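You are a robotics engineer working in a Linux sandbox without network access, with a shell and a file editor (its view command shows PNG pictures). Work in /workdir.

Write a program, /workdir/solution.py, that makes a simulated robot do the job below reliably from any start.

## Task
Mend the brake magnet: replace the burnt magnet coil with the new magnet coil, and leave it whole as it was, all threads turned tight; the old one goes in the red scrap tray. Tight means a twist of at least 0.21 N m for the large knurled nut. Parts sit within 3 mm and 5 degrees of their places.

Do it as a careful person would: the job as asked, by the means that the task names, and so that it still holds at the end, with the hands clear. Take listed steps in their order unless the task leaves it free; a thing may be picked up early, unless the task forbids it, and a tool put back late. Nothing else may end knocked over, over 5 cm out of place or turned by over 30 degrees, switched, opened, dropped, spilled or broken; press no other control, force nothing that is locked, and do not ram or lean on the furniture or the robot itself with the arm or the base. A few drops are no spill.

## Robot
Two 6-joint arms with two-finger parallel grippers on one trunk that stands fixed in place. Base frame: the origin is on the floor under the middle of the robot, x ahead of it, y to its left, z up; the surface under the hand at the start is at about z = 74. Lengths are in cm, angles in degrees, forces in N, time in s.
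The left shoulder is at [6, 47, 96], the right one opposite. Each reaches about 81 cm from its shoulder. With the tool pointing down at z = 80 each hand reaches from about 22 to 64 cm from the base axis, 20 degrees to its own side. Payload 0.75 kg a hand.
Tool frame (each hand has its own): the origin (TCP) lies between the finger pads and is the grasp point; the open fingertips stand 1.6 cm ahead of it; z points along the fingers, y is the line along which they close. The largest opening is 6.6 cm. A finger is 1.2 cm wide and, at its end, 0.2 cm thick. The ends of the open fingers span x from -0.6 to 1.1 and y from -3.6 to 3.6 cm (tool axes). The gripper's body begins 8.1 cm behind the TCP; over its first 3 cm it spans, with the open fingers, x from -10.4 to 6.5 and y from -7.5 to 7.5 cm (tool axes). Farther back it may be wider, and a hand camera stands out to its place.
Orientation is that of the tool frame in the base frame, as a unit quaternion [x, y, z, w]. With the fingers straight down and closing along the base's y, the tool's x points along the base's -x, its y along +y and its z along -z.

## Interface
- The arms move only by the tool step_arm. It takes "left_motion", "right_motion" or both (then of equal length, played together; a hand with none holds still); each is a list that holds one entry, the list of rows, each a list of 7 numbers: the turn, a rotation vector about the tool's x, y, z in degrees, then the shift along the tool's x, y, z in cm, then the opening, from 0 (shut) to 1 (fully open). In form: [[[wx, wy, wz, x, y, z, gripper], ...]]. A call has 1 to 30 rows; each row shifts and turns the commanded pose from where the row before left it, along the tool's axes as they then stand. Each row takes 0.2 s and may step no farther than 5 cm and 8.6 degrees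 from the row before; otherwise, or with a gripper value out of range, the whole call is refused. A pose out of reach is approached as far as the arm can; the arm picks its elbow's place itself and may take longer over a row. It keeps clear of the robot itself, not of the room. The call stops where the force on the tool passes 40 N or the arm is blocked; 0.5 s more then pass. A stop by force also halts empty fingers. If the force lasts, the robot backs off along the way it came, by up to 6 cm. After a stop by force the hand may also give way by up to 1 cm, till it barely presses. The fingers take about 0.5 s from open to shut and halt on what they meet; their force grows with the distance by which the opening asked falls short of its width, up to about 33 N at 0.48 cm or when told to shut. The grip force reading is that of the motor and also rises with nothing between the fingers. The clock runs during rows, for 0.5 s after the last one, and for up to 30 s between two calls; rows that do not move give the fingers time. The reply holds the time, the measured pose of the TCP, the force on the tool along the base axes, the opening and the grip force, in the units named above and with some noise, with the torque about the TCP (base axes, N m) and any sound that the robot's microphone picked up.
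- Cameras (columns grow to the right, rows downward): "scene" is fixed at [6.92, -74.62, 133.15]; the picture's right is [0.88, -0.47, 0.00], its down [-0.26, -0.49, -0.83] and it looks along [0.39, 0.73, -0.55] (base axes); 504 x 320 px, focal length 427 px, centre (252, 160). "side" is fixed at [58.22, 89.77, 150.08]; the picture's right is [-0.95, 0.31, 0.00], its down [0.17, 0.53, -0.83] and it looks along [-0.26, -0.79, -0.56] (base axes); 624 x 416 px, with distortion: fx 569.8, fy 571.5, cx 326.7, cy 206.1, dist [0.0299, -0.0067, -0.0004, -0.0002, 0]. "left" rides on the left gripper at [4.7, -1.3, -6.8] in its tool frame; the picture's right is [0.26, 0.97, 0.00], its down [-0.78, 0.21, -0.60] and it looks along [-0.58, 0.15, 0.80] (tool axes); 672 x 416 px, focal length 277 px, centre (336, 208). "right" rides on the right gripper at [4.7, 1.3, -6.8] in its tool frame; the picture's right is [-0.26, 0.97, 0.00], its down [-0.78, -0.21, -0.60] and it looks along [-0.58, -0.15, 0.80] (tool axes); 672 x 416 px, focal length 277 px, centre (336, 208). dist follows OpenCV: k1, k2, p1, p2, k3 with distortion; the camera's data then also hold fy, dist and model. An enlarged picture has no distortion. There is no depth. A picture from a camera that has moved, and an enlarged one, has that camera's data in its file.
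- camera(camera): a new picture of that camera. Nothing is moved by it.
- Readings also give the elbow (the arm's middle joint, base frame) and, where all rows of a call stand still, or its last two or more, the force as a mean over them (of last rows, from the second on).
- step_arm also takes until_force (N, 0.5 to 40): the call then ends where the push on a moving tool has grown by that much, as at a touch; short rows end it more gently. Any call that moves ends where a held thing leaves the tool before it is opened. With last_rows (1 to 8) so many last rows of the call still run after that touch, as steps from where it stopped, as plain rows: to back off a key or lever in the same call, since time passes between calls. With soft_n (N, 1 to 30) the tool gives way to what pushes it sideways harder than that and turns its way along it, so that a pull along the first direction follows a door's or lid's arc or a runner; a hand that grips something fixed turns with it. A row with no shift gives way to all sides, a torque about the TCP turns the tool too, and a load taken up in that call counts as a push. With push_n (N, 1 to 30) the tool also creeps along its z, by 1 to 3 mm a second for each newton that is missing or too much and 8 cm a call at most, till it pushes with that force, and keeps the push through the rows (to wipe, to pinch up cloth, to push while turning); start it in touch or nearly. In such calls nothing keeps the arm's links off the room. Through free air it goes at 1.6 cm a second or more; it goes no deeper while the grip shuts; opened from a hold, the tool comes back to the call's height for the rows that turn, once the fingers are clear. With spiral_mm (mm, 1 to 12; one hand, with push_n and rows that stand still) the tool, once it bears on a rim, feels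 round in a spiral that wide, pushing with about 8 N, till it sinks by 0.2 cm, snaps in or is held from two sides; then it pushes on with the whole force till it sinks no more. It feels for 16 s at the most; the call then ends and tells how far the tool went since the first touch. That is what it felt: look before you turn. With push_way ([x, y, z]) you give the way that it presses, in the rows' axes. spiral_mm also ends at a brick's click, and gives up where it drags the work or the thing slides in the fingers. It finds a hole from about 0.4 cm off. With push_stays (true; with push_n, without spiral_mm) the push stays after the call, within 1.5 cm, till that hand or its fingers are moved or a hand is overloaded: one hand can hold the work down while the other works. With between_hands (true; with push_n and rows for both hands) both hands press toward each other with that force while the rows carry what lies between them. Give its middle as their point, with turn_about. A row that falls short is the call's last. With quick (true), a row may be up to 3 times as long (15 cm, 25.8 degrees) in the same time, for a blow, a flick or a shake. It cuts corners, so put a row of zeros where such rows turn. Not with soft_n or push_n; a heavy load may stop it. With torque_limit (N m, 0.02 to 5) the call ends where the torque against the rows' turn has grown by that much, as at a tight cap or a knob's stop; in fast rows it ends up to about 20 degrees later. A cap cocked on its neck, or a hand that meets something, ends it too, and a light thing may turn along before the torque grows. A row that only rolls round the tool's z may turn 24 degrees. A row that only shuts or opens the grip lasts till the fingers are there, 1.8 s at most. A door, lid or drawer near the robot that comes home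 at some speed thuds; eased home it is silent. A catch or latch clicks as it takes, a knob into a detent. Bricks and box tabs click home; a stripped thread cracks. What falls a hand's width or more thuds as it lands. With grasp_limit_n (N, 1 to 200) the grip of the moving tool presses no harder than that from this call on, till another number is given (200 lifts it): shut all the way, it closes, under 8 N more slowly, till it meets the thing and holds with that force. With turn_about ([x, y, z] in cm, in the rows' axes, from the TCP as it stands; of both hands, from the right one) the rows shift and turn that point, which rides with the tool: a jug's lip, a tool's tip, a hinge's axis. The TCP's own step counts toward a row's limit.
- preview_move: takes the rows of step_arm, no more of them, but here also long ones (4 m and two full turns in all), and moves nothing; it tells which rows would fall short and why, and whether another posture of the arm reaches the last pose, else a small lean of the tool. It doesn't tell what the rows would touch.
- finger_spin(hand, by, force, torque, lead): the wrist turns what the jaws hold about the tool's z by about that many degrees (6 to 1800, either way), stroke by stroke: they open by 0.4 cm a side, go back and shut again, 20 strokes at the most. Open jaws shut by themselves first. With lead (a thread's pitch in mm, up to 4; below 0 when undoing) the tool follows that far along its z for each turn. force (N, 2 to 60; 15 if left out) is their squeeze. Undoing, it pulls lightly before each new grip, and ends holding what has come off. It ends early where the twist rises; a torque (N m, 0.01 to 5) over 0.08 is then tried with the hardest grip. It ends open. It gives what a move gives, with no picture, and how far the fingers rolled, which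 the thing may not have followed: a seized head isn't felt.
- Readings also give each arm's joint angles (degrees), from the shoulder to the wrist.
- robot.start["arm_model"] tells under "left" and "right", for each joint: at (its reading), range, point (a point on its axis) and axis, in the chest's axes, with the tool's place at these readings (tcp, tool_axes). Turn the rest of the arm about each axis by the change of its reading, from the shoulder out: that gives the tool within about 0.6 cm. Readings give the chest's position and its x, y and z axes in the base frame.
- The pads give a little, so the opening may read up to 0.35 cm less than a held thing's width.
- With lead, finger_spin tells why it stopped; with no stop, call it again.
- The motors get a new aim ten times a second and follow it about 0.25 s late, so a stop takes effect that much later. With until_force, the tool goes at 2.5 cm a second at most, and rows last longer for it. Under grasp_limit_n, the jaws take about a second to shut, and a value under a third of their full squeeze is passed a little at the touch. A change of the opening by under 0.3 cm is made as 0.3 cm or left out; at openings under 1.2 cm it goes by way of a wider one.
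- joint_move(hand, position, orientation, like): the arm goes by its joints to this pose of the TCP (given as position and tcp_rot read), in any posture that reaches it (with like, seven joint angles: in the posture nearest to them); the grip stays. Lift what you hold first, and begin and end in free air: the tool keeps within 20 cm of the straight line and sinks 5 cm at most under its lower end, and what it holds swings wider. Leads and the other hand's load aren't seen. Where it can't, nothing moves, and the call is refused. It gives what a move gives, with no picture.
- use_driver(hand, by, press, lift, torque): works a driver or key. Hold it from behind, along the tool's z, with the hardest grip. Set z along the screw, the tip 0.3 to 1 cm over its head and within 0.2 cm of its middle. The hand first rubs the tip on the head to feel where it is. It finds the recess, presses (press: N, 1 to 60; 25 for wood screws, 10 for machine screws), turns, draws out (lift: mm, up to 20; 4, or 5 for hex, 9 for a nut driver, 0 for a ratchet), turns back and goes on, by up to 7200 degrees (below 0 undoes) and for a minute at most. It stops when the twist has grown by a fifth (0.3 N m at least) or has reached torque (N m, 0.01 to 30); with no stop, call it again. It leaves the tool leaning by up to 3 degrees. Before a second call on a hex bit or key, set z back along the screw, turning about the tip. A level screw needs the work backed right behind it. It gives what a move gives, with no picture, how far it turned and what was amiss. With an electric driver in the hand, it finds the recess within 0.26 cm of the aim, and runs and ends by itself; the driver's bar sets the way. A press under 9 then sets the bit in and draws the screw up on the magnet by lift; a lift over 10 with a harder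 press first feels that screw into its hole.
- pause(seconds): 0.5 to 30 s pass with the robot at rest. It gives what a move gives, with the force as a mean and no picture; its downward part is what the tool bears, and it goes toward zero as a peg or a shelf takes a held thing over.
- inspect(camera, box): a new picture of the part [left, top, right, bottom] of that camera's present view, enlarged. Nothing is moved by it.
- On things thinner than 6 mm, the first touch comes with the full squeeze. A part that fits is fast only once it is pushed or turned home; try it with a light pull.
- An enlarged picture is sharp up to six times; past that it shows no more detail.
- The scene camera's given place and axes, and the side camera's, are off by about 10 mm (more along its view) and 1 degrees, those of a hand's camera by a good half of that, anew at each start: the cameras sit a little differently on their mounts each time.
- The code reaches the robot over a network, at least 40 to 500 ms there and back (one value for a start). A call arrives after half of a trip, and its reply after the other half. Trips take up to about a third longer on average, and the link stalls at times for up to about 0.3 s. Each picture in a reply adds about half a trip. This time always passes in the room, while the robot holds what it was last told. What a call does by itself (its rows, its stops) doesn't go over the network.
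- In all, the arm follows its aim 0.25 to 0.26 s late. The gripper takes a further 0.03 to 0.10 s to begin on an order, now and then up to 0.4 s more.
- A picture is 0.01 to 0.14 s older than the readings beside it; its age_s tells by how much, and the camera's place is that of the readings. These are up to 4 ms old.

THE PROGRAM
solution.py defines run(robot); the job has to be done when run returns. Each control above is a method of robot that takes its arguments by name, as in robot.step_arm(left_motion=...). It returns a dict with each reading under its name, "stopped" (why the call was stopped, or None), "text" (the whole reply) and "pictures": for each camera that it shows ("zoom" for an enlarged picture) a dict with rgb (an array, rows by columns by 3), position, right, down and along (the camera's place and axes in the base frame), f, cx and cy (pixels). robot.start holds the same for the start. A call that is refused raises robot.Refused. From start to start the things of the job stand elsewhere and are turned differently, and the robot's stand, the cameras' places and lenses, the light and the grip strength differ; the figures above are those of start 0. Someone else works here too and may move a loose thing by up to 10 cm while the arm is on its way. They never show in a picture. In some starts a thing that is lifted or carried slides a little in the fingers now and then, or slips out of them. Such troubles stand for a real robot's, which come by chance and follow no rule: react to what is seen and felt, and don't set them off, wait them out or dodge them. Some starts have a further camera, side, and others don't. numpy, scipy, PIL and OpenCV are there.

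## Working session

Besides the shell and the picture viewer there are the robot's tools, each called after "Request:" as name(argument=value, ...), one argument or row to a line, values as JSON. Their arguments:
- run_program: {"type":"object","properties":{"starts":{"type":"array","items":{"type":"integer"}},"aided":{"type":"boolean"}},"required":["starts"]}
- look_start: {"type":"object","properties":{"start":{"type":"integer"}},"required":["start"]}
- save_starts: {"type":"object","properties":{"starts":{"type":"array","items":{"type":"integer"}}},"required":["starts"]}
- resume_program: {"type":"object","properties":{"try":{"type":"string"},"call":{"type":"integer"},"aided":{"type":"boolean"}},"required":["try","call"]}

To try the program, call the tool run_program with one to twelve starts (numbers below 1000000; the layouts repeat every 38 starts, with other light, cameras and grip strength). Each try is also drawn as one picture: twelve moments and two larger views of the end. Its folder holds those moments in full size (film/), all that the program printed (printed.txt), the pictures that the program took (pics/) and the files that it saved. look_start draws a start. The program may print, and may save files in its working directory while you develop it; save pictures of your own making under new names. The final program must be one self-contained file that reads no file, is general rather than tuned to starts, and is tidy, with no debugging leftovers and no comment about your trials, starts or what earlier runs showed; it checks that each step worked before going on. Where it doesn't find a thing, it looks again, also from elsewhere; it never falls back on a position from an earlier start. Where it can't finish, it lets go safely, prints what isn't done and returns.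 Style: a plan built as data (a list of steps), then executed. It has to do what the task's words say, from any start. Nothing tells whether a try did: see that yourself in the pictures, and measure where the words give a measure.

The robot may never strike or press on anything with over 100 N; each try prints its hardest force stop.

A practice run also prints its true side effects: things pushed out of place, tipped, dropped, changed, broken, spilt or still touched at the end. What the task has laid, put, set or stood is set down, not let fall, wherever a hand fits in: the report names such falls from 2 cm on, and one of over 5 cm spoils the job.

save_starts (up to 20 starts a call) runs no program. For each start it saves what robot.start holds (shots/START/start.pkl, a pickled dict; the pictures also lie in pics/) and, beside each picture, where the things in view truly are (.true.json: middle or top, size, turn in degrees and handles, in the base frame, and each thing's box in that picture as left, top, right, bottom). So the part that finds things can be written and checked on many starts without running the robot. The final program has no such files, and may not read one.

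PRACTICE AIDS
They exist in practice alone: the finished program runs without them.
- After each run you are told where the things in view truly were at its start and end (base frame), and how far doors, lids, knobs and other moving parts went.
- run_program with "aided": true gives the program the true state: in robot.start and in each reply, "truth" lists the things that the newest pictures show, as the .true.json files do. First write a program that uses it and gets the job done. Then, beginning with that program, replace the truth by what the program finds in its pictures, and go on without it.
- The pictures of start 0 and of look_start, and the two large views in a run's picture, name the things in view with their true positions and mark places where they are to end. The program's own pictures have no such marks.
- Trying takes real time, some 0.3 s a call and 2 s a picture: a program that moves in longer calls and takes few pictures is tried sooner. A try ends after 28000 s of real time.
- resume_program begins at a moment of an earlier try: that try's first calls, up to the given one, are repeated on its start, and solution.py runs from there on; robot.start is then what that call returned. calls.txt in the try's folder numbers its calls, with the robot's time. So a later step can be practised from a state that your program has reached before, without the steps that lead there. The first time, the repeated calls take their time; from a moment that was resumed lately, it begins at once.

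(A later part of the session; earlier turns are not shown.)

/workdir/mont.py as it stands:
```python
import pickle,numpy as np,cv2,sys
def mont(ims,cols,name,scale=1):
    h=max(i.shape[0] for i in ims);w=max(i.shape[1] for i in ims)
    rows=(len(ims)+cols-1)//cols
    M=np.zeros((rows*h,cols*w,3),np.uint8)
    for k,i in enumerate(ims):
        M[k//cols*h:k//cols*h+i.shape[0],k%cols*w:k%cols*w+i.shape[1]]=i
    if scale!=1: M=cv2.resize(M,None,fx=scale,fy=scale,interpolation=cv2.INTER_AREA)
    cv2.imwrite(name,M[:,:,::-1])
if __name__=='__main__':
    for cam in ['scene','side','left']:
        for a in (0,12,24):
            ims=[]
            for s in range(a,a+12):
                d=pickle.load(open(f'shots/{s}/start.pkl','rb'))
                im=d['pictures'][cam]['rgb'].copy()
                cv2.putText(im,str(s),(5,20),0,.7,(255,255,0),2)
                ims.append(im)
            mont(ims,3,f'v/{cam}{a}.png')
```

```bash
cd /workdir && cat src/f_scene.py src/g_plan.py
```

```text
# ---------------------------------------------------------------- what is where

BENCH = "bench"
LOOKOUTS = [(27, 34, 106, 0, 0), (32, 9, 108, 0, 3), (33, 20, 107, -80, 0), (38, 22, 107, 0, 8), (42, 2, 108, 0, 0),
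            (36, 40, 106, 0, 5), (32, 30, 106, 45, 0)]  # the left hand's x, y, z, yaw and lean
FARTHEST = 70  # from a shoulder to a thing that can be worked on


class Scene:
    """Keeps track of the things, by looking with the hands."""

    def __init__(self, robot):
        self.arms = []
        self.arms += [Arm(robot, name, self.arms) for name in ("left", "right")]
        self.arms.sort(key=lambda arm: arm.side * arm.tool[1, 3])
        self.active = self.bench = None
        self.seated = {part: part.seat for part in (BURNT_COIL, PLATE, NUT)}  # heights on the stud, from below
        self.at = {}  # poses of the other things
        self.strays = {}  # parts that don't stand on the bench, and whether their height is uncertain

    def base_of(self, part):
        return FRAME if part in self.seated else part

    def stack(self, base):
        return [(base, 0.0)] + (list(self.seated.items()) if base is FRAME else [])

    def pose_of(self, part):
        return lifted(self.at[FRAME], self.seated[part]) if part in self.seated else self.at[part]

    def known(self, *without):
        return [(part, lifted(at, height)) for base, at in self.at.items() for part, height in self.stack(base)
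                if part not in without]

    def in_front(self, thing):
        """The things that may hide some of a thing."""
        return [] if thing is FRAME else self.known(thing, TRAY)

    def forget(self, part):
        for table in (self.seated, self.at, self.strays):
            table.pop(part, None)

    def lookout(self, arm, index):
        x, y, z, yaw, lean = LOOKOUTS[index]
        return tool_pose((x, y * arm.side, z), yaw * arm.side * DEG, lean * DEG)

    def use(self, arm):
        """Clears the other arm out of the way."""
        if self.active not in (None, arm):
            self.withdraw()
        self.active = arm

    def withdraw(self):
        rest = self.lookout(self.active, 0)
        if norm(self.active.tool[:3, 3] - rest[:3, 3]) > 4:
            self.active.travel(rest)

    def confirm(self, view, thing, spread):
        """Tells whether the view shows a thing where it is expected, and refines its pose."""
        fit = view.fit_placed(self.stack(thing), self.at[thing], spread, self.strays.get(thing, False),
                              self.in_front(thing))
        if fit.merit > LIKELY:
            self.at[thing] = view.adopt(fit)
        return fit.merit > LIKELY

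    def spot(self, view, thing, point, anyhow=False):
        """Tells whether the view shows a thing in line with a point, and notes how it lies."""
        fit = view.search(self.stack(thing), point, anyhow, self.in_front(thing))
        twins = [at for part, at in self.known(thing) if part.shapes is thing.shapes]
        if fit.merit < SURE or any(norm(moved(at - fit.pose, thing.middle)) < 3 for at in twins):
            return False
        self.forget(thing)
        self.at[thing] = view.adopt(fit)
        if fit.loose or tilt_of(fit.pose) > DEG:
            on_frame = inv(self.at[FRAME]) @ fit.pose
            askew = max(tilt_of(on_frame), 0 if thing.round else abs(yaw_of(on_frame)))
            if norm(on_frame[:2, 3]) < 0.45 and askew < 8 * DEG:
                self.forget(thing)
                self.seated[thing] = np.clip(on_frame[2, 3], thing.seat, STUD_TOP)
            else:
                self.strays[thing] = fit.loose
        return True

    def leads(self, views, thing, weight):
        """The likeliest points for a thing in some views: (view, point)."""
        weight = weight * np.any([norm(GRID - arm.shoulder[:2], axis=-1) < FARTHEST for arm in self.arms], 0)
        leads = [(score, view, point) for view in views for score, point in view.leads(*self.stack(thing)[-1], weight)]
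        return [lead[1:] for lead in sorted(leads, key=lambda lead: -lead[0])[:3]]

    def spot_in(self, views, thing, weight):
        return any(self.spot(view, thing, point) for view, point in self.leads(views, thing, weight))

    def vantages(self, near):
        """Where to look from: three sides of a place, then all over the bench."""
        arm = self.active
        for turn in (0, 100 * DEG, -100 * DEG):
            yaw = arm.bearing(near) + turn
            yield arm, tool_pose((*(near - 4 * heading(yaw)), BENCH_Z + 21), yaw)
        for arm in sorted(self.arms, key=lambda other: other is not arm):
            for index in range(len(LOOKOUTS)):
                yield arm, self.lookout(arm, index)

    def find(self, thing, near):
        """Looks for a thing from one place after another, and closely at whatever might be it."""
        top = self.stack(thing)[-1][0]
        weight = np.interp(norm(GRID - near, axis=-1), (10, 30), (1, 0.5))
        if self.bench:
            weight[self.bench.clutter > 0] *= 0.3
        for arm, tool in self.vantages(near):
            self.use(arm)
            arm.travel(tool)
            points = [point for _, point in self.leads([arm.look()], thing, weight)]
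            if FRAME in self.at and thing is not TRAY:
                points.insert(1, moved(self.at[FRAME], np.add(top.middle, (0, 0, top.seat))))
            for point in points:
                view = arm.look(point + (thing.size + 2) * np.r_[np.eye(3), -np.eye(3)])
                if self.spot(view, thing, point, anyhow=bool(thing.pinches)):
                    return
        raise Missing(f"the {thing.name} is nowhere to be seen")

    def survey(self):
        """Looks over the bench with both hands, calibrating them on the things of the job."""
        def amid_bare_top(thing):
            return np.clip(4 * mean_around(bare_top(views), thing.size + 1.5, thing.size + 4.5) - 0.6, 0, 1)

        views = []
        for indices, arm in product(([0], [1, 2]), self.arms):
            self.use(arm)
            for index in indices:
                arm.travel(self.lookout(arm, index))
                views.append(arm.look())
        near = self.active.tool[:2, 3]
        if self.spot_in(views, FRAME, amid_bare_top(FRAME)):
            near = self.at[FRAME][:2, 3]
            for view in views:
                self.spot_in([view], FRAME, norm(GRID - near, axis=-1) < 10)
        self.use(min(self.arms, key=lambda arm: norm(arm.shoulder[:2] - near)))
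        for thing in (FRAME, TRAY, NEW_COIL):
            if thing is FRAME or not self.spot_in(views, thing, amid_bare_top(thing)):
                self.find(thing, near)
            for view in views[::-1]:
                self.confirm(view, thing, (0.7, 3 * DEG))
        self.bench = Bench(views, self.known())

    def approach(self, arm, thing, tool):
        """Backs off from a tool pose at a thing and looks; tells whether it is still there, else finds it anew."""
        self.use(arm)
        arm.travel(half_leaning(tool) @ pose((1.5, 0, min(-4, tool[2, 3] - BENCH_Z - 15))))
        view = arm.look()
        self.check_hold(view)
        if self.confirm(view, thing, (0.8, 3 * DEG)):
            return True
        arm.offsets_covariance = arm.offsets_covariance + np.diag(OFFSET_SPREAD ** 2)
        self.find(thing, self.at[thing][:2, 3])
        return False

    def sight(self, arm, thing):
        """A close look at a thing under the hand, and at what the hand holds."""
        around = [thing.points(self.at[thing])] + ([arm.held.points(arm.tool @ arm.hold)] if arm.held else [])
        view = arm.look(np.vstack(around))
        self.check_hold(view)
        if not self.confirm(view, thing, (0.2, 1.5 * DEG)):
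            raise Trouble(f"the {thing.name} is not where it was")
        return view

    def check_hold(self, view):
        """Measures how the held part sits in the fingers, in which it may have slid or swung."""
        arm, part = view.arm, view.arm.held
        if not part:
            return
        self.check_grip(arm)
        pad = pose(arm.pinch.pad)
        pivot, spread = inv(arm.mount) @ pad, np.array([0.2, 0.05, 0.2, 0.6 * DEG, 2.5 * DEG, 0.6 * DEG])
        fits = [view.fit_near(part, pivot @ pose(turn=(0, swing * DEG, 0)) @ inv(pad) @ arm.hold, pivot, slack * spread)
                for slack, swing in ((1, 0), (3, 0), (3, -20), (3, 20), (3, -40), (3, 40))]
        fit = max(fits, key=lambda fit: fit.merit + 0.07 * (fit is fits[0]))
        if fit.merit < LIKELY:
            raise Trouble(f"the {part.name} sits badly in the fingers")
        arm.hold, view.hiding = arm.mount @ fit.pose, [(part.shapes, fit.pose)]

    def check_grip(self, arm):
        if not arm.loaded:
            raise Trouble(f"the {arm.held.name} is not in the fingers")

    def check_seat(self, arm, part):
        view = self.sight(arm, FRAME)
        near = inv(view.camera()) @ self.pose_of(part)
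        fit = view.fit_near(part, near, near, [0.08, 0.08, 0.4, 3 * DEG, 3 * DEG, 2 * DEG])
        if fit.merit < LIKELY or norm(fit.x[:3]) > 0.3 or norm(fit.x[3:]) > 5 * DEG:
            raise Trouble(f"the {part.name} does not sit right")


# ---------------------------------------------------------------- planning a move

DETOUR = 12  # the effort that a stop on the bench is worth
TILT_EFFORTS = {0: 0, 12: 5, 24: 10, 78: 42, 90: 40, 102: 42}  # of leaving a part to right itself, or on its side


@dataclass
class Leg:
    """One carry of a part by one arm."""
    arm: Arm
    part: Part
    pinch: Pinch
    hold: np.ndarray  # the part's pose in the tool frame
    turn: np.ndarray  # a turn of the part that leaves it as it is, and from which that hold counts
    place: object
    spot: np.ndarray = None  # a pose on the bench, if that is the place


def spins(degrees):
    return np.array([upright(0, 0, 0, angle * DEG) for angle in degrees])


class Planner:
    """Chooses arms, grips and places for a part, by the effort that they take."""

    def __init__(self, scene, part):
        self.scene, self.part = scene, part
        self.source = FRAME if part in scene.seated else BENCH
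        scene.bench.chart(scene.known(part))

    def grips(self, at_frame):
        """The ways to grip the part: (pinch, hold)."""
        part = self.part
        if at_frame:
            pinches, leans = part.pinches[:1], np.arange(0, 0.6 * part.most_lean, 7 * DEG)
        else:
            pinches, leans = part.pinches, np.arange(-180, 180, 7.5) * DEG
        return [(pinch, pinch.hold(yaw, lean)) for pinch in pinches
                for yaw in ([0] if part.round and not pinch.by_ends else [0, np.pi])
                for lean in ([0] if pinch.by_ends else leans)]

    def efforts(self, arm, pinch, hold, poses, place):
        tools = poses @ inv(hold)
        if place is FRAME:
            return arm.strain(tools, STUD_TOP + 0.4 - self.part.seat)
        one_finger_low = np.maximum(abs(tools[:, 2, 1]) - 0.15, 0)
        return (arm.strain(tools, 3) + self.scene.bench.cramp(tools, pinch.opening) + 100 * one_finger_low
                + self.part.pinches.index(pinch))

    def taking(self, arm, pinch, hold):
        """The least effort to take the part with a grip, and the turn that gives it."""
        part = self.part
        turns = spins(ANY_TURN if part.round and self.source is BENCH else part.play)
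        if part.two_sided and part in self.scene.strays:
            turns = np.r_[turns, pose(np.multiply(part.middle, 2), (np.pi, 0, 0)) @ turns]
        efforts = self.efforts(arm, pinch, hold, self.scene.pose_of(part) @ turns, self.source)
        return efforts.min(), turns[efforts.argmin()]

    def putting(self, arm, pinch, hold, place, spot=None):
        """The least effort to put the part in a place with a grip, and its pose there."""
        part, extra = self.part, 0
        if place is FRAME:
            poses = lifted(self.scene.at[FRAME], part.seat) @ spins(part.play)
        elif place is TRAY:
            poses = lifted(self.scene.at[TRAY], TRAY_FLOOR) @ spins(ANY_TURN)
        else:
            tilts = {side * tilt for tilt in TILT_EFFORTS for side in (-1, 1) if tilt < 45 or 90 in part.rests}
            poses = np.concatenate([spot @ spins(ANY_TURN) @ part.resting(tilt) for tilt in tilts])
            extra = np.repeat([TILT_EFFORTS[abs(tilt)] for tilt in tilts], len(ANY_TURN))
        efforts = self.efforts(arm, pinch, hold, poses, place) + extra
        return efforts.min(), poses[efforts.argmin()]

    def table(self, effort, grips, *arguments):
        return np.array([[effort(arm, *grip, *arguments)[0] for grip in grips] for arm in self.scene.arms])

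    def best(self, efforts, grips, *destination):
        row, column = np.unravel_index(efforts.argmin(), efforts.shape)
        if efforts.min() > 1.5 * BARRED:
            raise Trouble(f"no hand gets at the {self.part.name}")
        arm, grip = self.scene.arms[row], grips[column]
        return Leg(arm, self.part, *grip, self.taking(arm, *grip)[1], *destination)

    def to_bench(self, *next_arm):
        """A leg to a free spot that suits the arm that takes the part, and the next one."""
        grips = self.grips(self.source is FRAME)
        takes = self.table(self.taking, grips)
        taker, fair = self.scene.arms[takes.min(1).argmin()], takes.min(0) < takes.min() + 60
        spot = self.scene.bench.free_spot({taker, *next_arm}, self.scene.at[FRAME][:2, 3])
        grips = list(compress(grips, fair))
        return self.best(takes[:, fair] + self.table(self.putting, grips, BENCH, spot), grips, BENCH, spot)

    def next_leg(self, place):
        """Straight to the place where that is easy enough, else by way of the bench."""
        if place is BENCH:
            return self.to_bench()
        grips = self.grips(FRAME in (self.source, place))
        takes, puts = self.table(self.taking, grips), self.table(self.putting, grips, place)
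        stray, seated = self.part in self.scene.strays, self.source is FRAME
        detour = (takes.min() if seated else min(takes.min(), DETOUR)) + DETOUR + puts.min()
        if stray or detour < (takes + puts).min():
            leg = self.to_bench(self.scene.arms[puts.min(1).argmin()])
            if stray or seated or norm((leg.spot - self.scene.at[self.part])[:2, 3]) > 5:
                return leg
        return self.best(takes + puts, grips, place)
```

```bash
cd /workdir && cat src/h_work.py src/y_dev.py
```

```text
# ---------------------------------------------------------------- the work

STROKE = 2 * MOST_TWIST
STROKE_RISE = PITCH * STROKE / (2 * np.pi)
TIGHT = 0.36  # N m; well over what is asked, as the reading holds some friction


class Job(Scene):
    def move(self, part, place):
        """Brings a part to a place, leg by leg, and starts again from where it is after any trouble."""
        troubled = False
        for _ in range(14):
            try:
                if troubled:
                    self.recover(part)
                troubled = False
                leg = Planner(self, part).next_leg(place)
                if self.take(leg):
                    self.put(leg.arm, leg.place, leg.spot)
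                    if leg.place is place and part not in self.strays:
                        return
            except Trouble as trouble:
                print(f"Trying again: {trouble}")
                troubled = True
        raise Trouble(f"the {part.name} did not get to its place")

    def recover(self, part):
        """Gets the hands empty, and finds the part anew unless it was set down for that."""
        near = self.active.tool[:2, 3]
        if self.let_go():
            return
        frame = self.at[FRAME][:2, 3]
        if norm(near - frame) < 12:
            self.approach(self.active, FRAME, tool_pose((*frame, BENCH_Z + 14), self.active.bearing(frame)))
        self.forget(part)
        self.find(part, near)

    def let_go(self):
        """Sets down what a hand holds, else opens it; tells whether something was set down."""
        arm = next((arm for arm in self.arms if arm.held), self.active)
        self.use(arm)
        if not arm.loaded:
            self.release(arm)
            return False
        self.bench.chart(self.known())
        self.put(arm, BENCH, self.bench.free_spot([arm], arm.tool[:2, 3]))
        return True

    # ------------------------------------------------------------ taking and putting

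    def take(self, leg):
        """Grips a part and lifts it clear; tells False where it first had to be found elsewhere."""
        def grasp(height=0.0):
            return lifted(self.pose_of(part) @ leg.turn, height) @ inv(leg.hold)

        arm, part, base = leg.arm, leg.part, self.base_of(leg.part)
        if not self.approach(arm, base, grasp()):
            return False
        clear = max(3, part.points(self.pose_of(part))[:, 2].max() + 0.7 - moved(grasp(), (0, 0, TIP))[2])
        arm.grip = leg.pinch.opening / FULL_OPENING
        arm.go(grasp(clear))
        self.sight(arm, base)
        arm.settle(grasp(clear), 0.25)
        if base is FRAME and part is NUT:
            self.unscrew(arm)
        elif norm(arm.settle(grasp(), 0.1)) > 0.5:
            raise Trouble(f"the fingers do not get round the {part.name}")
        else:
            arm.set_opening(0)
        if not arm.grips(leg.pinch):
            raise Trouble(f"the fingers missed the {part.name}")
        arm.held, arm.pinch, arm.hold = part, leg.pinch, leg.hold
        start, rise = arm.tool, 2
        if base is FRAME or part in self.strays:
            rise = max(1, BENCH_Z + STUD_TOP + 1.2 - part.points(start @ leg.hold)[:, 2].min())
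        self.forget(part)
        arm.go(*(lifted(start, height) for height in np.linspace(0.3, rise, 4)), pace=1, learn=False)
        arm.settle(lifted(start, rise), 0.5, tries=2)
        self.check_grip(arm)
        return True

    def put(self, arm, place, spot):
        """Brings the held part to its place, lets go and checks that it is there."""
        def aim():
            effort, at = planner.putting(arm, arm.pinch, arm.hold, place, spot)
            if effort > BARRED and place is not BENCH:
                raise Trouble(f"the {part.name} can't be brought to the {place.name} as it is held")
            return at

        part, planner = arm.held, Planner(self, arm.held)
        rise = STUD_TOP - part.seat if place is FRAME else 0
        if place is not BENCH and not any(self.approach(arm, place, lifted(aim(), rise) @ inv(arm.hold))
                                          for _ in range(3)):
            raise Trouble(f"the {place.name} does not stay in its place")
        if place is FRAME:
            self.mount(arm, part, yaw_of(aim()) - yaw_of(self.at[FRAME]))
        else:
            self.set_down(arm, part, aim)

    def set_down(self, arm, part, aim):
        """Leaves the held part on a level top, at the pose that aim gives for the present hold."""
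        for _ in range(2):
            at, before = aim(), arm.hold
            arm.travel(lifted(at, 3.5) @ inv(before))
            with suppress(Trouble):
                self.check_hold(arm.look(part.points(arm.tool @ before)))
            self.check_grip(arm)
            if norm(turn_of(arm.hold @ inv(before))) < 10 * DEG:
                break
        arm.settle(lifted(at, 0.8) @ inv(arm.hold), 0.3, tries=3)
        if not self.lower(arm, at @ inv(arm.hold), 0.3, wriggle=()) and self.shortfall(arm, at) > 1:
            self.bench.clutter[norm(GRID - at[:2, 3], axis=-1) < 3] = self.shortfall(arm, at)
        left = arm.tool @ arm.hold
        self.release(arm)
        if tilt_of(at) > DEG:
            self.find(part, at[:2, 3])
        else:
            self.at[part] = upright(*left[:2, 3], at[2, 3], yaw_of(left))
            self.sight(arm, part)

    def mount(self, arm, part, turn):
        """Lines the held part up over the stud and brings it home."""
        def goal(height):
            off_axis = norm(moved(arm.hold, part.middle)[:2]) if part is NUT else 0
            if np.pi - tilt_of(arm.hold) > part.most_lean or off_axis > 0.45:
                raise Trouble(f"the {part.name} sits askew in the fingers")
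            return lifted(spun(self.at[FRAME], turn), height) @ inv(arm.hold)

        arm.travel(goal(STUD_TOP + 1.2))
        if part is NUT:
            back = MOST_TWIST + arm.twist
            arm.roll(-back, 0)
            turn += back
        depths = np.linspace(STUD_TOP - 0.35, part.seat, 3 if part is PLATE else 5)
        for _ in range(4):
            arm.settle(goal(STUD_TOP + 0.8), 0.2)
            self.sight(arm, FRAME)
            arm.settle(goal(STUD_TOP + 0.25), 0.05)
            if (self.screw_on(arm, goal(STUD_TOP)) if part is NUT
                    else all(self.lower(arm, goal(depth), 0.18) for depth in depths)):
                break
            arm.go(lifted(arm.tool, 0.5), goal(STUD_TOP + 0.8), pace=1, learn=False)
        else:
            raise Trouble(f"the {part.name} does not go onto the stud")
        self.seated[part] = part.seat
        self.release(arm)
        self.check_seat(arm, part)

    def shortfall(self, arm, at):
        """How far the held part is above a pose."""
        return (arm.tool @ arm.hold)[2, 3] - at[2, 3]

    def lower(self, arm, goal, within, wriggle=(0.12, 0.22, 0.32)):
        """Lowers the held part till it is as deep as the goal, feeling round where it catches."""
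        def short():
            return self.shortfall(arm, goal @ arm.hold) > within

        arm.go(lifted(goal, -0.2), pace=0.6, learn=False)
        if short():
            arm.go(lifted(goal, -0.45), learn=False)
        for radius in wriggle:
            if short():
                at = lifted(goal, -0.4 - radius) @ arm.hold
                arm.go(*(pose((*radius * heading(angle), 0)) @ spun(at, 10 * DEG * radius * np.sin(1.5 * angle))
                         @ inv(arm.hold) for angle in np.arange(16) * np.pi / 4), lifted(goal, -0.3), learn=False)
        self.check_grip(arm)
        return not short()

    def release(self, arm):
        arm.held = None
        arm.set_opening(arm.opening + 1.7)
        arm.go(lifted(arm.tool, 2.5), lifted(arm.tool, 5.5), pace=1.5)

    # ------------------------------------------------------------ the thread

    def regrip(self, arm, twist):
        """Opens, rolls to a twist and centres on the nut, keeping the fingertips well over the plate."""
        pinch = NUT.pinches[0]
        arm.roll(twist - arm.twist, pinch.width + 1.3, rise=0.8)
        position = moved(self.at[FRAME], np.add(pinch.point, (0, 0, max(self.seated[NUT], NUT.seat + 0.35))))
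        miss = arm.settle(tool_pose(position, yaw_of(arm.tool) + np.pi), 0.15, slack=0.2)
        if norm(miss[:2]) > 0.45 or miss[2] > 0.7:
            raise Trouble("the fingers do not get round the nut")

    def comes_off(self, arm):
        """Pulls on the nut till it either follows or resists."""
        start = arm.tool
        for pull in (0.7, 1.3, 1.9, 2.5):
            arm.go(lifted(start, pull), learn=False)
            rise = arm.tool[2, 3] - start[2, 3]
            if rise > 0.6:
                return True
            if rise < 0.25 and arm.pull > 13:
                break
        arm.go(start, learn=False)
        return False

    def unscrew(self, arm):
        for _ in range(16):
            self.regrip(arm, MOST_TWIST)
            arm.roll(-STROKE, 0)
            if not arm.grips(NUT.pinches[0]):
                raise Trouble("the nut is not in the fingers")
            self.seated[NUT] = min(self.seated[NUT] + STROKE_RISE, STUD_TOP)
            if self.seated[NUT] > STUD_TOP - 0.25 and self.comes_off(arm):
                return
        raise Trouble("the nut does not come off")

    def screw_on(self, arm, goal):
        """Starts the nut on its thread and turns it tight; tells False where the thread didn't take."""
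        arm.go(lifted(goal, -0.35), pace=0.6, learn=False)
        arm.roll(STROKE, 0)
        self.check_grip(arm)
        if self.comes_off(arm):
            arm.roll(-STROKE, 0)
            return False
        arm.held, self.seated[NUT] = None, STUD_TOP - 0.15
        for _ in range(16):
            self.seated[NUT] = max(self.seated[NUT] - STROKE_RISE, NUT.seat)
            self.regrip(arm, -MOST_TWIST)
            if arm.roll(STROKE - 60 * DEG * (self.seated[NUT] < NUT.seat + 0.1), 0, torque_limit=0.16):
                break
            if not arm.grips(NUT.pinches[0]):
                raise Trouble("the nut is not in the fingers")
        for _ in range(12):
            if arm.twist > MOST_TWIST:
                self.regrip(arm, 0)
            arm.roll(5 * DEG, 0)
            arm.play([STILL] * 4)
            if arm.torque > TIGHT:
                return True
        raise Trouble("the nut does not get tight")


PLAN = [
    ("look over the bench", Job.survey),
    ("take off the nut", Job.move, NUT, BENCH),
    ("take off the yoke plate", Job.move, PLATE, BENCH),
    ("put the burnt coil in the scrap tray", Job.move, BURNT_COIL, TRAY),
    ("fit the new coil", Job.move, NEW_COIL, FRAME),
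    ("refit the yoke plate", Job.move, PLATE, FRAME),
    ("screw the nut on tight", Job.move, NUT, FRAME),
    ("take the hands clear", Job.withdraw),
]


def run(robot):
    job = Job(robot)
    for index, (title, action, *arguments) in enumerate(PLAN):
        try:
            action(job, *arguments)
        except (Trouble, Missing, robot.Refused) as reason:
            print(f"Stopped: {reason}. Not done: " + "; ".join(step[0] for step in PLAN[index:]))
            for last_act in (job.let_go, job.withdraw):
                with suppress(Trouble, Missing, robot.Refused):
                    last_act()
            return
        print("Done:", title)
# ---------------------------------------------------------------- dev wrapper
import pickle as _pickle, traceback as _tb, builtins as _bi
np.set_printoptions(precision=2, suppress=True, linewidth=200, sign=' ')
RESUME = globals().get('RESUME')
_quiet = [False]; _key = []
def print(*a, **k):
    if not _quiet[0]:
        _bi.print(*a, **k); t = ' '.join(map(str, a))
        if t.startswith(('Trying', 'Stopped', '   [', '   REF')) or 'twists' in t: _key.append(t)
class _Logger:
    def __init__(s, robot):
        s._r = robot; s.Refused = robot.Refused; s.old = []
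        s.start = robot.start
        if RESUME:
            s.old = _pickle.load(open(f'/workdir/runs/{RESUME[0]}/log.pkl', 'rb'))[:RESUME[1] + 1]; s.start = s.old[0][2]; _quiet[0] = True
        s.log = [('start', {}, s.start)]; s.truth = {t['name']: t for t in s.start.get('truth', [])}
    def __getattr__(s, name):
        def call(**k):
            if len(s.log) < len(s.old):
                n, _, r = s.old[len(s.log)]
                assert n == name, f'replay diverged at {len(s.log)}: {n} vs {name}'
                s.log.append(s.old[len(s.log)]); s.truth.update({t['name']: t for t in r.get('truth', [])})
                _quiet[0] = len(s.log) < len(s.old)
                if 'refused' in r: raise s.Refused(r['refused'])
                return r
            try: r = getattr(s._r, name)(**k)
            except s.Refused as e:
                s.log.append((name, k, {'refused': str(e)})); print('   REFUSED', name, e); raise
            s.log.append((name, k, r)); s.truth.update({t['name']: t for t in r.get('truth', [])})
            extra = [l for l in r.get('text', '').split('\n') if not l.startswith(('time:', 'stops so far', 'left_', 'right_', 'chest', 'left joints', 'right joints', 'taken')) and 'it has an f' not in l]
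            if extra or r.get('stopped'): print(f'   [{len(s.log)-1} {name} t={r.get("time")}]', (r.get('stopped') or '')[:90], [e[:150] for e in extra if e != r.get('stopped')])
            return r
        return call
_L = [None]
_NAMES = {'magnet frame': 'brake magnet frame', 'scrap tray': 'red scrap tray', 'knurled nut': 'large knurled nut', 'yoke plate': 'yoke plate', 'new coil': 'new magnet coil', 'burnt coil': 'burnt magnet coil'}
def _now():
    lg = _L[0]; return f'{len(lg.log)-1}@{next((e[2]["time"] for e in lg.log[::-1] if "time" in e[2]), 0):.0f}'
def _hook(cls, name, text):
    f = getattr(cls, name, None)
    if f is None: return
    def g(*a, **k):
        try: r = f(*a, **k)
        except Trouble as e:
            if not getattr(e, 'said', 0): e.said = 1; print(_now(), '!!', name, e)
            raise
        t = text(r, *a)
        if t: print(_now(), name, t)
        return r
    setattr(cls, name, g)
def _rel(j, a):
    if not a.held: return ''
    m = inv(j.at[FRAME]) @ a.tool @ a.hold
    return f'rel {m[:3,3]} tilt {tilt_of(m)/DEG:.1f} yaw {yaw_of(m)/DEG:.1f}'
def _true(p):
    t = _L[0].truth.get(_NAMES[p.name]); return f'T{t["centre"]} {t["yaw"]} {t["tilt"]}' if t else ''
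if 'Job' in globals():
    _fit = [None]
    _j = View.judged
    def _s(v, f, *a): _fit[0] = f; return _j(v, f, *a)
    View.judged = _s
    _se = View.search
    def _s2(v, *a): _fit[0] = f = _se(v, *a); return f
    View.search = _s2
    _m = lambda: f'm{_fit[0].match:.2f}/{_fit[0].merit:.2f}/{_fit[0].points}'
    _ps = lambda j, b: f'{moved(j.pose_of(b), b.middle if b is not FRAME else (0,0,0))} y{yaw_of(j.pose_of(b))/DEG:.1f} t{tilt_of(j.pose_of(b))/DEG:.0f}' + (f' STRAY {j.strays[b]}' if b in j.strays else f' SEATED {j.seated[b]:.2f}' if b in j.seated else '')
    _hook(Scene, 'confirm', lambda r, j, v, b, *a: f'{b.name} {v.arm.name[0]} {int(r)} {_m()} {_ps(j, b)} {_true(b)}' if j.bench or (not r and _fit[0].points > 60) else '')
    _hook(Scene, 'spot', lambda r, j, v, b, p, *t: f'{b.name} {v.arm.name[0]} {r} {_m()} ' + (f'{_ps(j, b)} {_true(b)}' if r else f'at {p} {_true(b)}'))
    _lean = lambda h: np.arctan2(h[0, 2], -h[2, 2]) / DEG
    _hook(Scene, 'check_hold', lambda r, j, v: v.arm.held and f'{v.arm.hold[:3,3]} lean {_lean(v.arm.hold):.1f} {_rel(j, v.arm)} {_true(v.arm.held)}')
    _hook(Planner, 'next_leg', lambda r, j, pl: f'===== {r.part.name} > {getattr(r.place, "name", r.place)} {r.arm.name} pinch {r.part.pinches.index(r.pinch)} lean {_lean(r.hold):.0f} turn {yaw_of(r.turn)/DEG:.0f} efforts {j.taking(r.arm, r.pinch, r.hold)[0]:.1f} {j.putting(r.arm, r.pinch, r.hold, r.place, r.spot)[0]:.1f} tilt {tilt_of(j.putting(r.arm, r.pinch, r.hold, r.place, r.spot)[1])/DEG:.0f} {"" if r.spot is None else r.spot[:2,3]}')
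    _hook(Job, 'lower', lambda r, j, a, g, *x: f'{r} to {(g@a.hold)[2,3]-74:.2f} {_rel(j, a)}')
    _hook(Scene, 'check_seat', lambda r, j, a, p: f'{_m()} {_fit[0].x[:3]} {_fit[0].x[3:]/DEG} {_true(p)}')
    _hook(Job, 'screw_on', lambda r, j, a, g: f'{r} twists ' + str(np.array([-e[2][a.name + '_ft_torque'][2] for e in _L[0].log[-13::2] if a.name + '_ft_torque' in e[2]])))
    _hook(Job, 'comes_off', lambda r, j, a: f'{r} z {a.tool[2,3]:.2f}')
    _hook(Arm, 'settle', lambda r, a, g, w, *x: f'{w} miss {r}' if w <= .05 or norm(r[:2]) > w or abs(r[2]) > w + .15 else '')
_run = run
def run(robot):
    lg = _L[0] = _Logger(robot)
    try: _run(lg)
    except Exception: _bi.print(_tb.format_exc()); _key.append('CRASH ' + _tb.format_exc()[-180:])
    finally:
        _pickle.dump(lg.log, open('log.pkl', 'wb'))
        _bi.print(' ' * 600)
        for l in _key[-6:]: _bi.print(l[:200])
```

```bash
cd /workdir && cat jl.py pr.sh rp.py && python3 jl.py 024_start18 right 108 128 && ./pr.sh 024_start18 108 130 220
```

```text
# jl.py run hand lo hi : joints/commands per call
from rp import *
run,h,lo,hi=sys.argv[1],sys.argv[2],int(sys.argv[3]),int(sys.argv[4])
np.set_printoptions(precision=2,suppress=True,linewidth=220,sign=' ',floatmode='fixed')
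src=open(folder(run)+'/solution.py').read().split('# ---------------------------------------------------------------- dev wrapper')[0]
src+=f'''
_play=Arm.play
def _ik(a,c):
    q=a.joints
    for _ in range(30):
        e,J=a.shortfall(c,q,10); q=q+np.linalg.solve(J.T@J+.05*np.eye(6),J.T@e)
    return q
def _p(a,rows,**k):
    c=a.command;r=_play(a,rows,**k);i=a.robot.i
    if a.name=='{h}' and {lo}<=i<={hi}:
        rep=LOG[i][2];_P(i,len(rows),'q',a.joints/DEG,'c-q',(_ik(a,c)-a.joints)/DEG,'tool',a.tool[:3,3],'F',np.round(rep[a.name+'_force']).astype(int),a.opening,round(a.torque,2))
        if i=={lo}:_P('offsets',a.offsets/DEG,'lead',a.lead.state/DEG)
    return r
Arm.play=_p
import builtins;_P=builtins.print
'''
replay(run,src,upto=hi+1)
#!/bin/bash
# pr.sh run_start from to : printed lines whose call number is in range
awk -v lo=${2:-0} -v hi=${3:-99999} '{ if (match($0,/^[0-9]+@/)) n=substr($0,1,RLENGTH-1)+0; else if (match($0,/^   \[[0-9]+/)) n=substr($0,5,RLENGTH-4)+0; if ($0 ~ /^ *$/) exit; if (n>=lo && n<=hi) print }' /workdir/runs/$1/printed.txt | grep -v "\]  \['stops so far" | cut -c1-${4:-190}
"""offline replay: ns=replay(run[,src]) runs the run's solution (or src) against its log; ns['LOOKS'] = (index, arm copy, picture); ns['FITS'] = (index, fit)"""
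import pickle,glob,copy,sys,numpy as np,cv2
from mont import mont
class End(BaseException): pass
def folder(run): return run if run.startswith('runs') else sorted(glob.glob(f'/workdir/runs/*{run}'))[-1]
def replay(run,src=None,quiet=True,upto=10**9):
    d=folder(run);log=pickle.load(open(d+'/log.pkl','rb'))[:upto+1]
    code=src or open(d+'/solution.py').read()
    code=code.split('# ---------------------------------------------------------------- dev wrapper')[0]
    ns={'__name__':'sol'}
    if quiet: ns['print']=lambda *a,**k:None
    exec(compile(code,'sol','exec'),ns)
    class R:
        class Refused(Exception): pass
        def __init__(s): s.start=log[0][2];s.i=0;s.truth={t['name']:t for t in s.start.get('truth',[])}
        def __getattr__(s,name):
            def call(**k):
                s.i+=1
                if s.i>=len(log): raise End()
                n,_,r=log[s.i]
                if n!=name: print('diverged at',s.i,n,name);raise End()
                s.truth.update({t['name']:t for t in r.get('truth',[])})
                if 'refused' in r: raise s.Refused(r['refused'])
                return r
            return call
    r=R();ns['LOOKS']=[];ns['FITS']=[];ns['LOG']=log;ns['ROBOT']=r
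    look=ns['Arm'].look
    def look2(a,*x,**k):
        p=look(a,*x,**k);ns['LOOKS'].append((r.i,copy.copy(a),p));return p
    ns['Arm'].look=look2
    solve=ns['Fit'].solve
    def solve2(f,*x,**k):
        o=solve(f,*x,**k);f.picture.edge_maps={};ns['FITS'].append((r.i,f));return o
    ns['Fit'].solve=solve2
    try: ns['run'](r)
    except End: pass
    return ns
def draw(ns,p,place,bodies,others=(),scale=1,text='',im=None,col=(0,255,0)):
    if im is None: im=cv2.resize(p.rgb,None,fx=scale,fy=scale,interpolation=cv2.INTER_CUBIC)
    _,px,_=ns['visible_edges'](p,place,bodies,others)
    for u in px: cv2.circle(im,tuple(np.round(((u+.5)*scale-.5)*8).astype(int).tolist()),6,col,-1,cv2.LINE_AA,3)
    cv2.putText(im,text,(4,20),0,.7,(255,255,0),2);return im
def drawfit(ns,i,f,scale=1): return draw(ns,f.picture,f.place(f.x),f.bodies,f.others,scale,f'{i} m{f.match:.2f} n{f.points}')
if __name__=='__main__':
    a=sys.argv;lo,hi=(int(a[2]),int(a[3])) if len(a)>3 else (1,10**9)
    ns=replay(a[1],upto=hi+1)
    best={}
    for i,f in ns['FITS']:
        if lo<=i<=hi: best.setdefault(i,[]).append(f)
    ims=[]
    for i,fs in best.items():
        im=None;groups={}
        for f in fs:
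            k=(id(f.picture),tuple(id(b[0]) for b in f.bodies))
            if k not in groups or f.match>groups[k].match: groups[k]=f
        pics={}
        for f,col in zip(groups.values(),[(0,255,0),(255,0,255),(0,255,255),(255,128,0)]*5): pics[id(f.picture)]=draw(ns,f.picture,f.place(f.x),f.bodies,f.others,1,'',pics.get(id(f.picture)),col)
        for k,im in pics.items():
            cv2.putText(im,f'{i} '+' '.join(f'{f.match:.2f}/{f.points}' for f in groups.values() if id(f.picture)==k),(4,20),0,.7,(255,255,0),2);ims.append(im)
    print(list(best));n=len(ims);cols=2 if n<=4 else 3 if n<=12 else 4
    mont(ims[:24],cols,'v/a.png',1 if n<=4 else .8 if n<=9 else .6)
109 5 q [57.38 58.46 43.19  1.75 64.49 -1.06] c-q [ 0.10 -0.46  1.84  0.14 -1.19 -0.45] tool [ 39.01   6.36  81.02] F [-2 -4  3] 6.6 0.03
111 2 q [57.37 58.77 42.47  1.36 64.71 -1.10] c-q [ 0.25 -0.45  0.91  0.15 -0.69 -0.30] tool [ 39.22   6.42  81.08] F [ -8 -11   1] 6.6 -0.0
112 3 q [57.38 61.32 42.78  1.54 61.57 -0.96] c-q [ 0.33 -0.62  2.49  0.26 -1.46 -0.49] tool [ 39.26   6.63  78.35] F [ 1  1  3] 6.6 0.06
113 2 q [57.43 61.23 43.13  1.46 61.27 -0.79] c-q [ 0.28 -0.53  2.14  0.35 -1.16 -0.66] tool [ 39.23   6.61  78.26] F [ -6 -10   4] 4.95 -0.08
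114 8 q [57.39 61.08 42.12  1.45 63.46 -0.72] c-q [ 0.25 -3.90  1.23  0.18 -0.75 -0.38] tool [ 39.13   6.40  78.85] F [  9  12 -11] 4.95 0.04
115 2 q [57.54 61.09 42.27  1.22 63.63 -0.60] c-q [ 0.20 -3.91  1.93  0.41 -0.92 -0.64] tool [ 38.99   6.34  78.74] F [ 12  19 -12] 4.95 -0.06
116 2 q [57.55 61.04 42.46  1.24 63.48 -0.69] c-q [-0.03 -4.34  1.77  0.54 -1.15 -0.61] tool [ 38.96   6.33  78.69] F [ 16  27 -12] 4.95 0.05
117 11 q [57.53 60.93 41.94  1.43 67.19 -0.72] c-q [-10.74 -36.58  38.12  -3.02  -0.47  23.98] tool [ 38.40   5.51  78.87] F [ 0  0 -1] 4.94 0.02
118 25 q [57.50 60.93 42.77  1.30 68.79 -0.60] c-q [ 1377.52  -775.04  -986.59 -2136.98  3203.65 -3681.84] tool [ 37.97   4.67  78.32] F [ 3  3 -2] 4.91 -0.01
119 25 q [57.50 60.46 43.22  1.41 72.37 -0.74] c-q [ -62.48  305.43 -627.05   22.91  320.08  -81.71] tool [ 37.25   3.57  78.45] F [ 2  4 -3] 4.91 -0.01
120 24 q [57.51 59.97 44.00  1.28 74.73 -0.75] c-q [-602.51 -808.33 1642.29 -696.95 -827.16  458.28] tool [ 36.72   2.68  78.52] F [ 4  5 -2] 4.91 -0.02
121 23 q [57.51 59.66 44.57  1.22 77.82 -0.72] c-q [-242.48  149.20 -268.38  209.06 -283.80  -33.15] tool [ 36.08   1.60  78.56] F [ 6  8  3] 4.91 -0.01
122 23 q [57.48 59.07 44.53  1.14 82.57 -0.63] c-q [ 297.54  306.82 -268.36   23.18 -410.13  -81.81] tool [ 35.36   0.34  79.29] F [ 1  4 -3] 4.91 0.02
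123 23 q [57.49 58.46 44.65  1.06 85.67 -0.69] c-q [ 117.53  150.42 -268.51  389.19  120.35  506.79] tool [34.88 -0.48 79.97] F [ 2  4 -3] 4.91 -0.03
124 22 q [57.53 57.66 43.61  0.99 91.18 -0.58] c-q [-962.52 -446.02  922.68 2183.35  596.40  818.11] tool [34.23 -1.50 81.55] F [ 3  5 -2] 4.91 -0.01
125 22 q [ -5.08   5.79 136.11  26.43  32.95 -84.27] c-q [ 0.10  0.10  0.06 -2.11 -0.51  1.82] tool [ 36.35 -44.61  82.36] F [ 0  1  0] 4.91 0.03
127 3 q [  1.61  12.77 133.11   8.10  31.03 -62.97] c-q [-0.01  0.06 -0.45 -2.68 -0.29  2.41] tool [ 36.32 -44.51  79.16] F [-6 -1  0] 4.91 -0.06
128 4 q [  1.46  14.21 133.61   8.00  28.89 -62.67] c-q [-0.29  0.42  0.17 -2.65 -0.22  2.08] tool [ 36.24 -44.69  78.28] F [ 0  1  6] 4.91 0.06
108@251 confirm new coil r 1 m0.76/0.76/246 [ 39.19   6.47  76.51] y-0.0 t0 T[39.8, 6.4, 76.5] 71.0 0
110@253 confirm new coil r 1 m0.56/0.56/245 [ 39.23   6.58  76.51] y-0.0 t0 T[39.8, 6.4, 76.5] 71.0 0
116@262 settle 0.5 miss [-0.3  -0.38 -1.57]
   [117 step_arm t=263.4] stopped in row 3 (right hand): the force on the tool passed its limit at 40 N (the reading []
Trying again: stopped in row 3 (right hand): the force on the tool passed its limit at 40 N (the readings are from after the stop)
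   [118 step_arm t=265.6] stopped in row 3 (right hand): the force on the tool passed its limit at 40 N (the reading []
Trying again: stopped in row 3 (right hand): the force on the tool passed its limit at 40 N (the readings are from after the stop)
   [119 step_arm t=267.9] stopped in row 4 (right hand): the force on the tool passed its limit at 40 N (the reading []
Trying again: stopped in row 4 (right hand): the force on the tool passed its limit at 40 N (the readings are from after the stop)
   [120 step_arm t=270.2] stopped in row 4 (right hand): the force on the tool passed its limit at 40 N (the reading []
Trying again: stopped in row 4 (right hand): the force on the tool passed its limit at 40 N (the readings are from after the stop)
   [121 step_arm t=273.0] stopped in row 4 (right hand): the force on the tool passed its limit at 40 N (the reading []
Trying again: stopped in row 4 (right hand): the force on the tool passed its limit at 40 N (the readings are from after the stop)
   [122 step_arm t=275.5] stopped in row 4 (right hand): the force on the tool passed its limit at 40 N (the reading []
Trying again: stopped in row 4 (right hand): the force on the tool passed its limit at 40 N (the readings are from after the stop)
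   [123 step_arm t=278.1] stopped in row 4 (right hand): the force on the tool passed its limit at 40 N (the reading []
Trying again: stopped in row 4 (right hand): the force on the tool passed its limit at 40 N (the readings are from after the stop)
   [124 step_arm t=281.2] stopped in row 4 (right hand): the force on the tool passed its limit at 40 N (the reading []
Trying again: stopped in row 4 (right hand): the force on the tool passed its limit at 40 N (the readings are from after the stop)
126@287 check_hold [ 0.66  0.03  4.29] lean -4.4 rel [ -5.74 -34.12   4.05] tilt 11.2 yaw 59.3 T[36.4, -44.6, 80.5] 73.0 10
128@291 lower True to 0.00 rel [ -6.27 -34.92  -0.05] tilt 0.3 yaw 59.0
```

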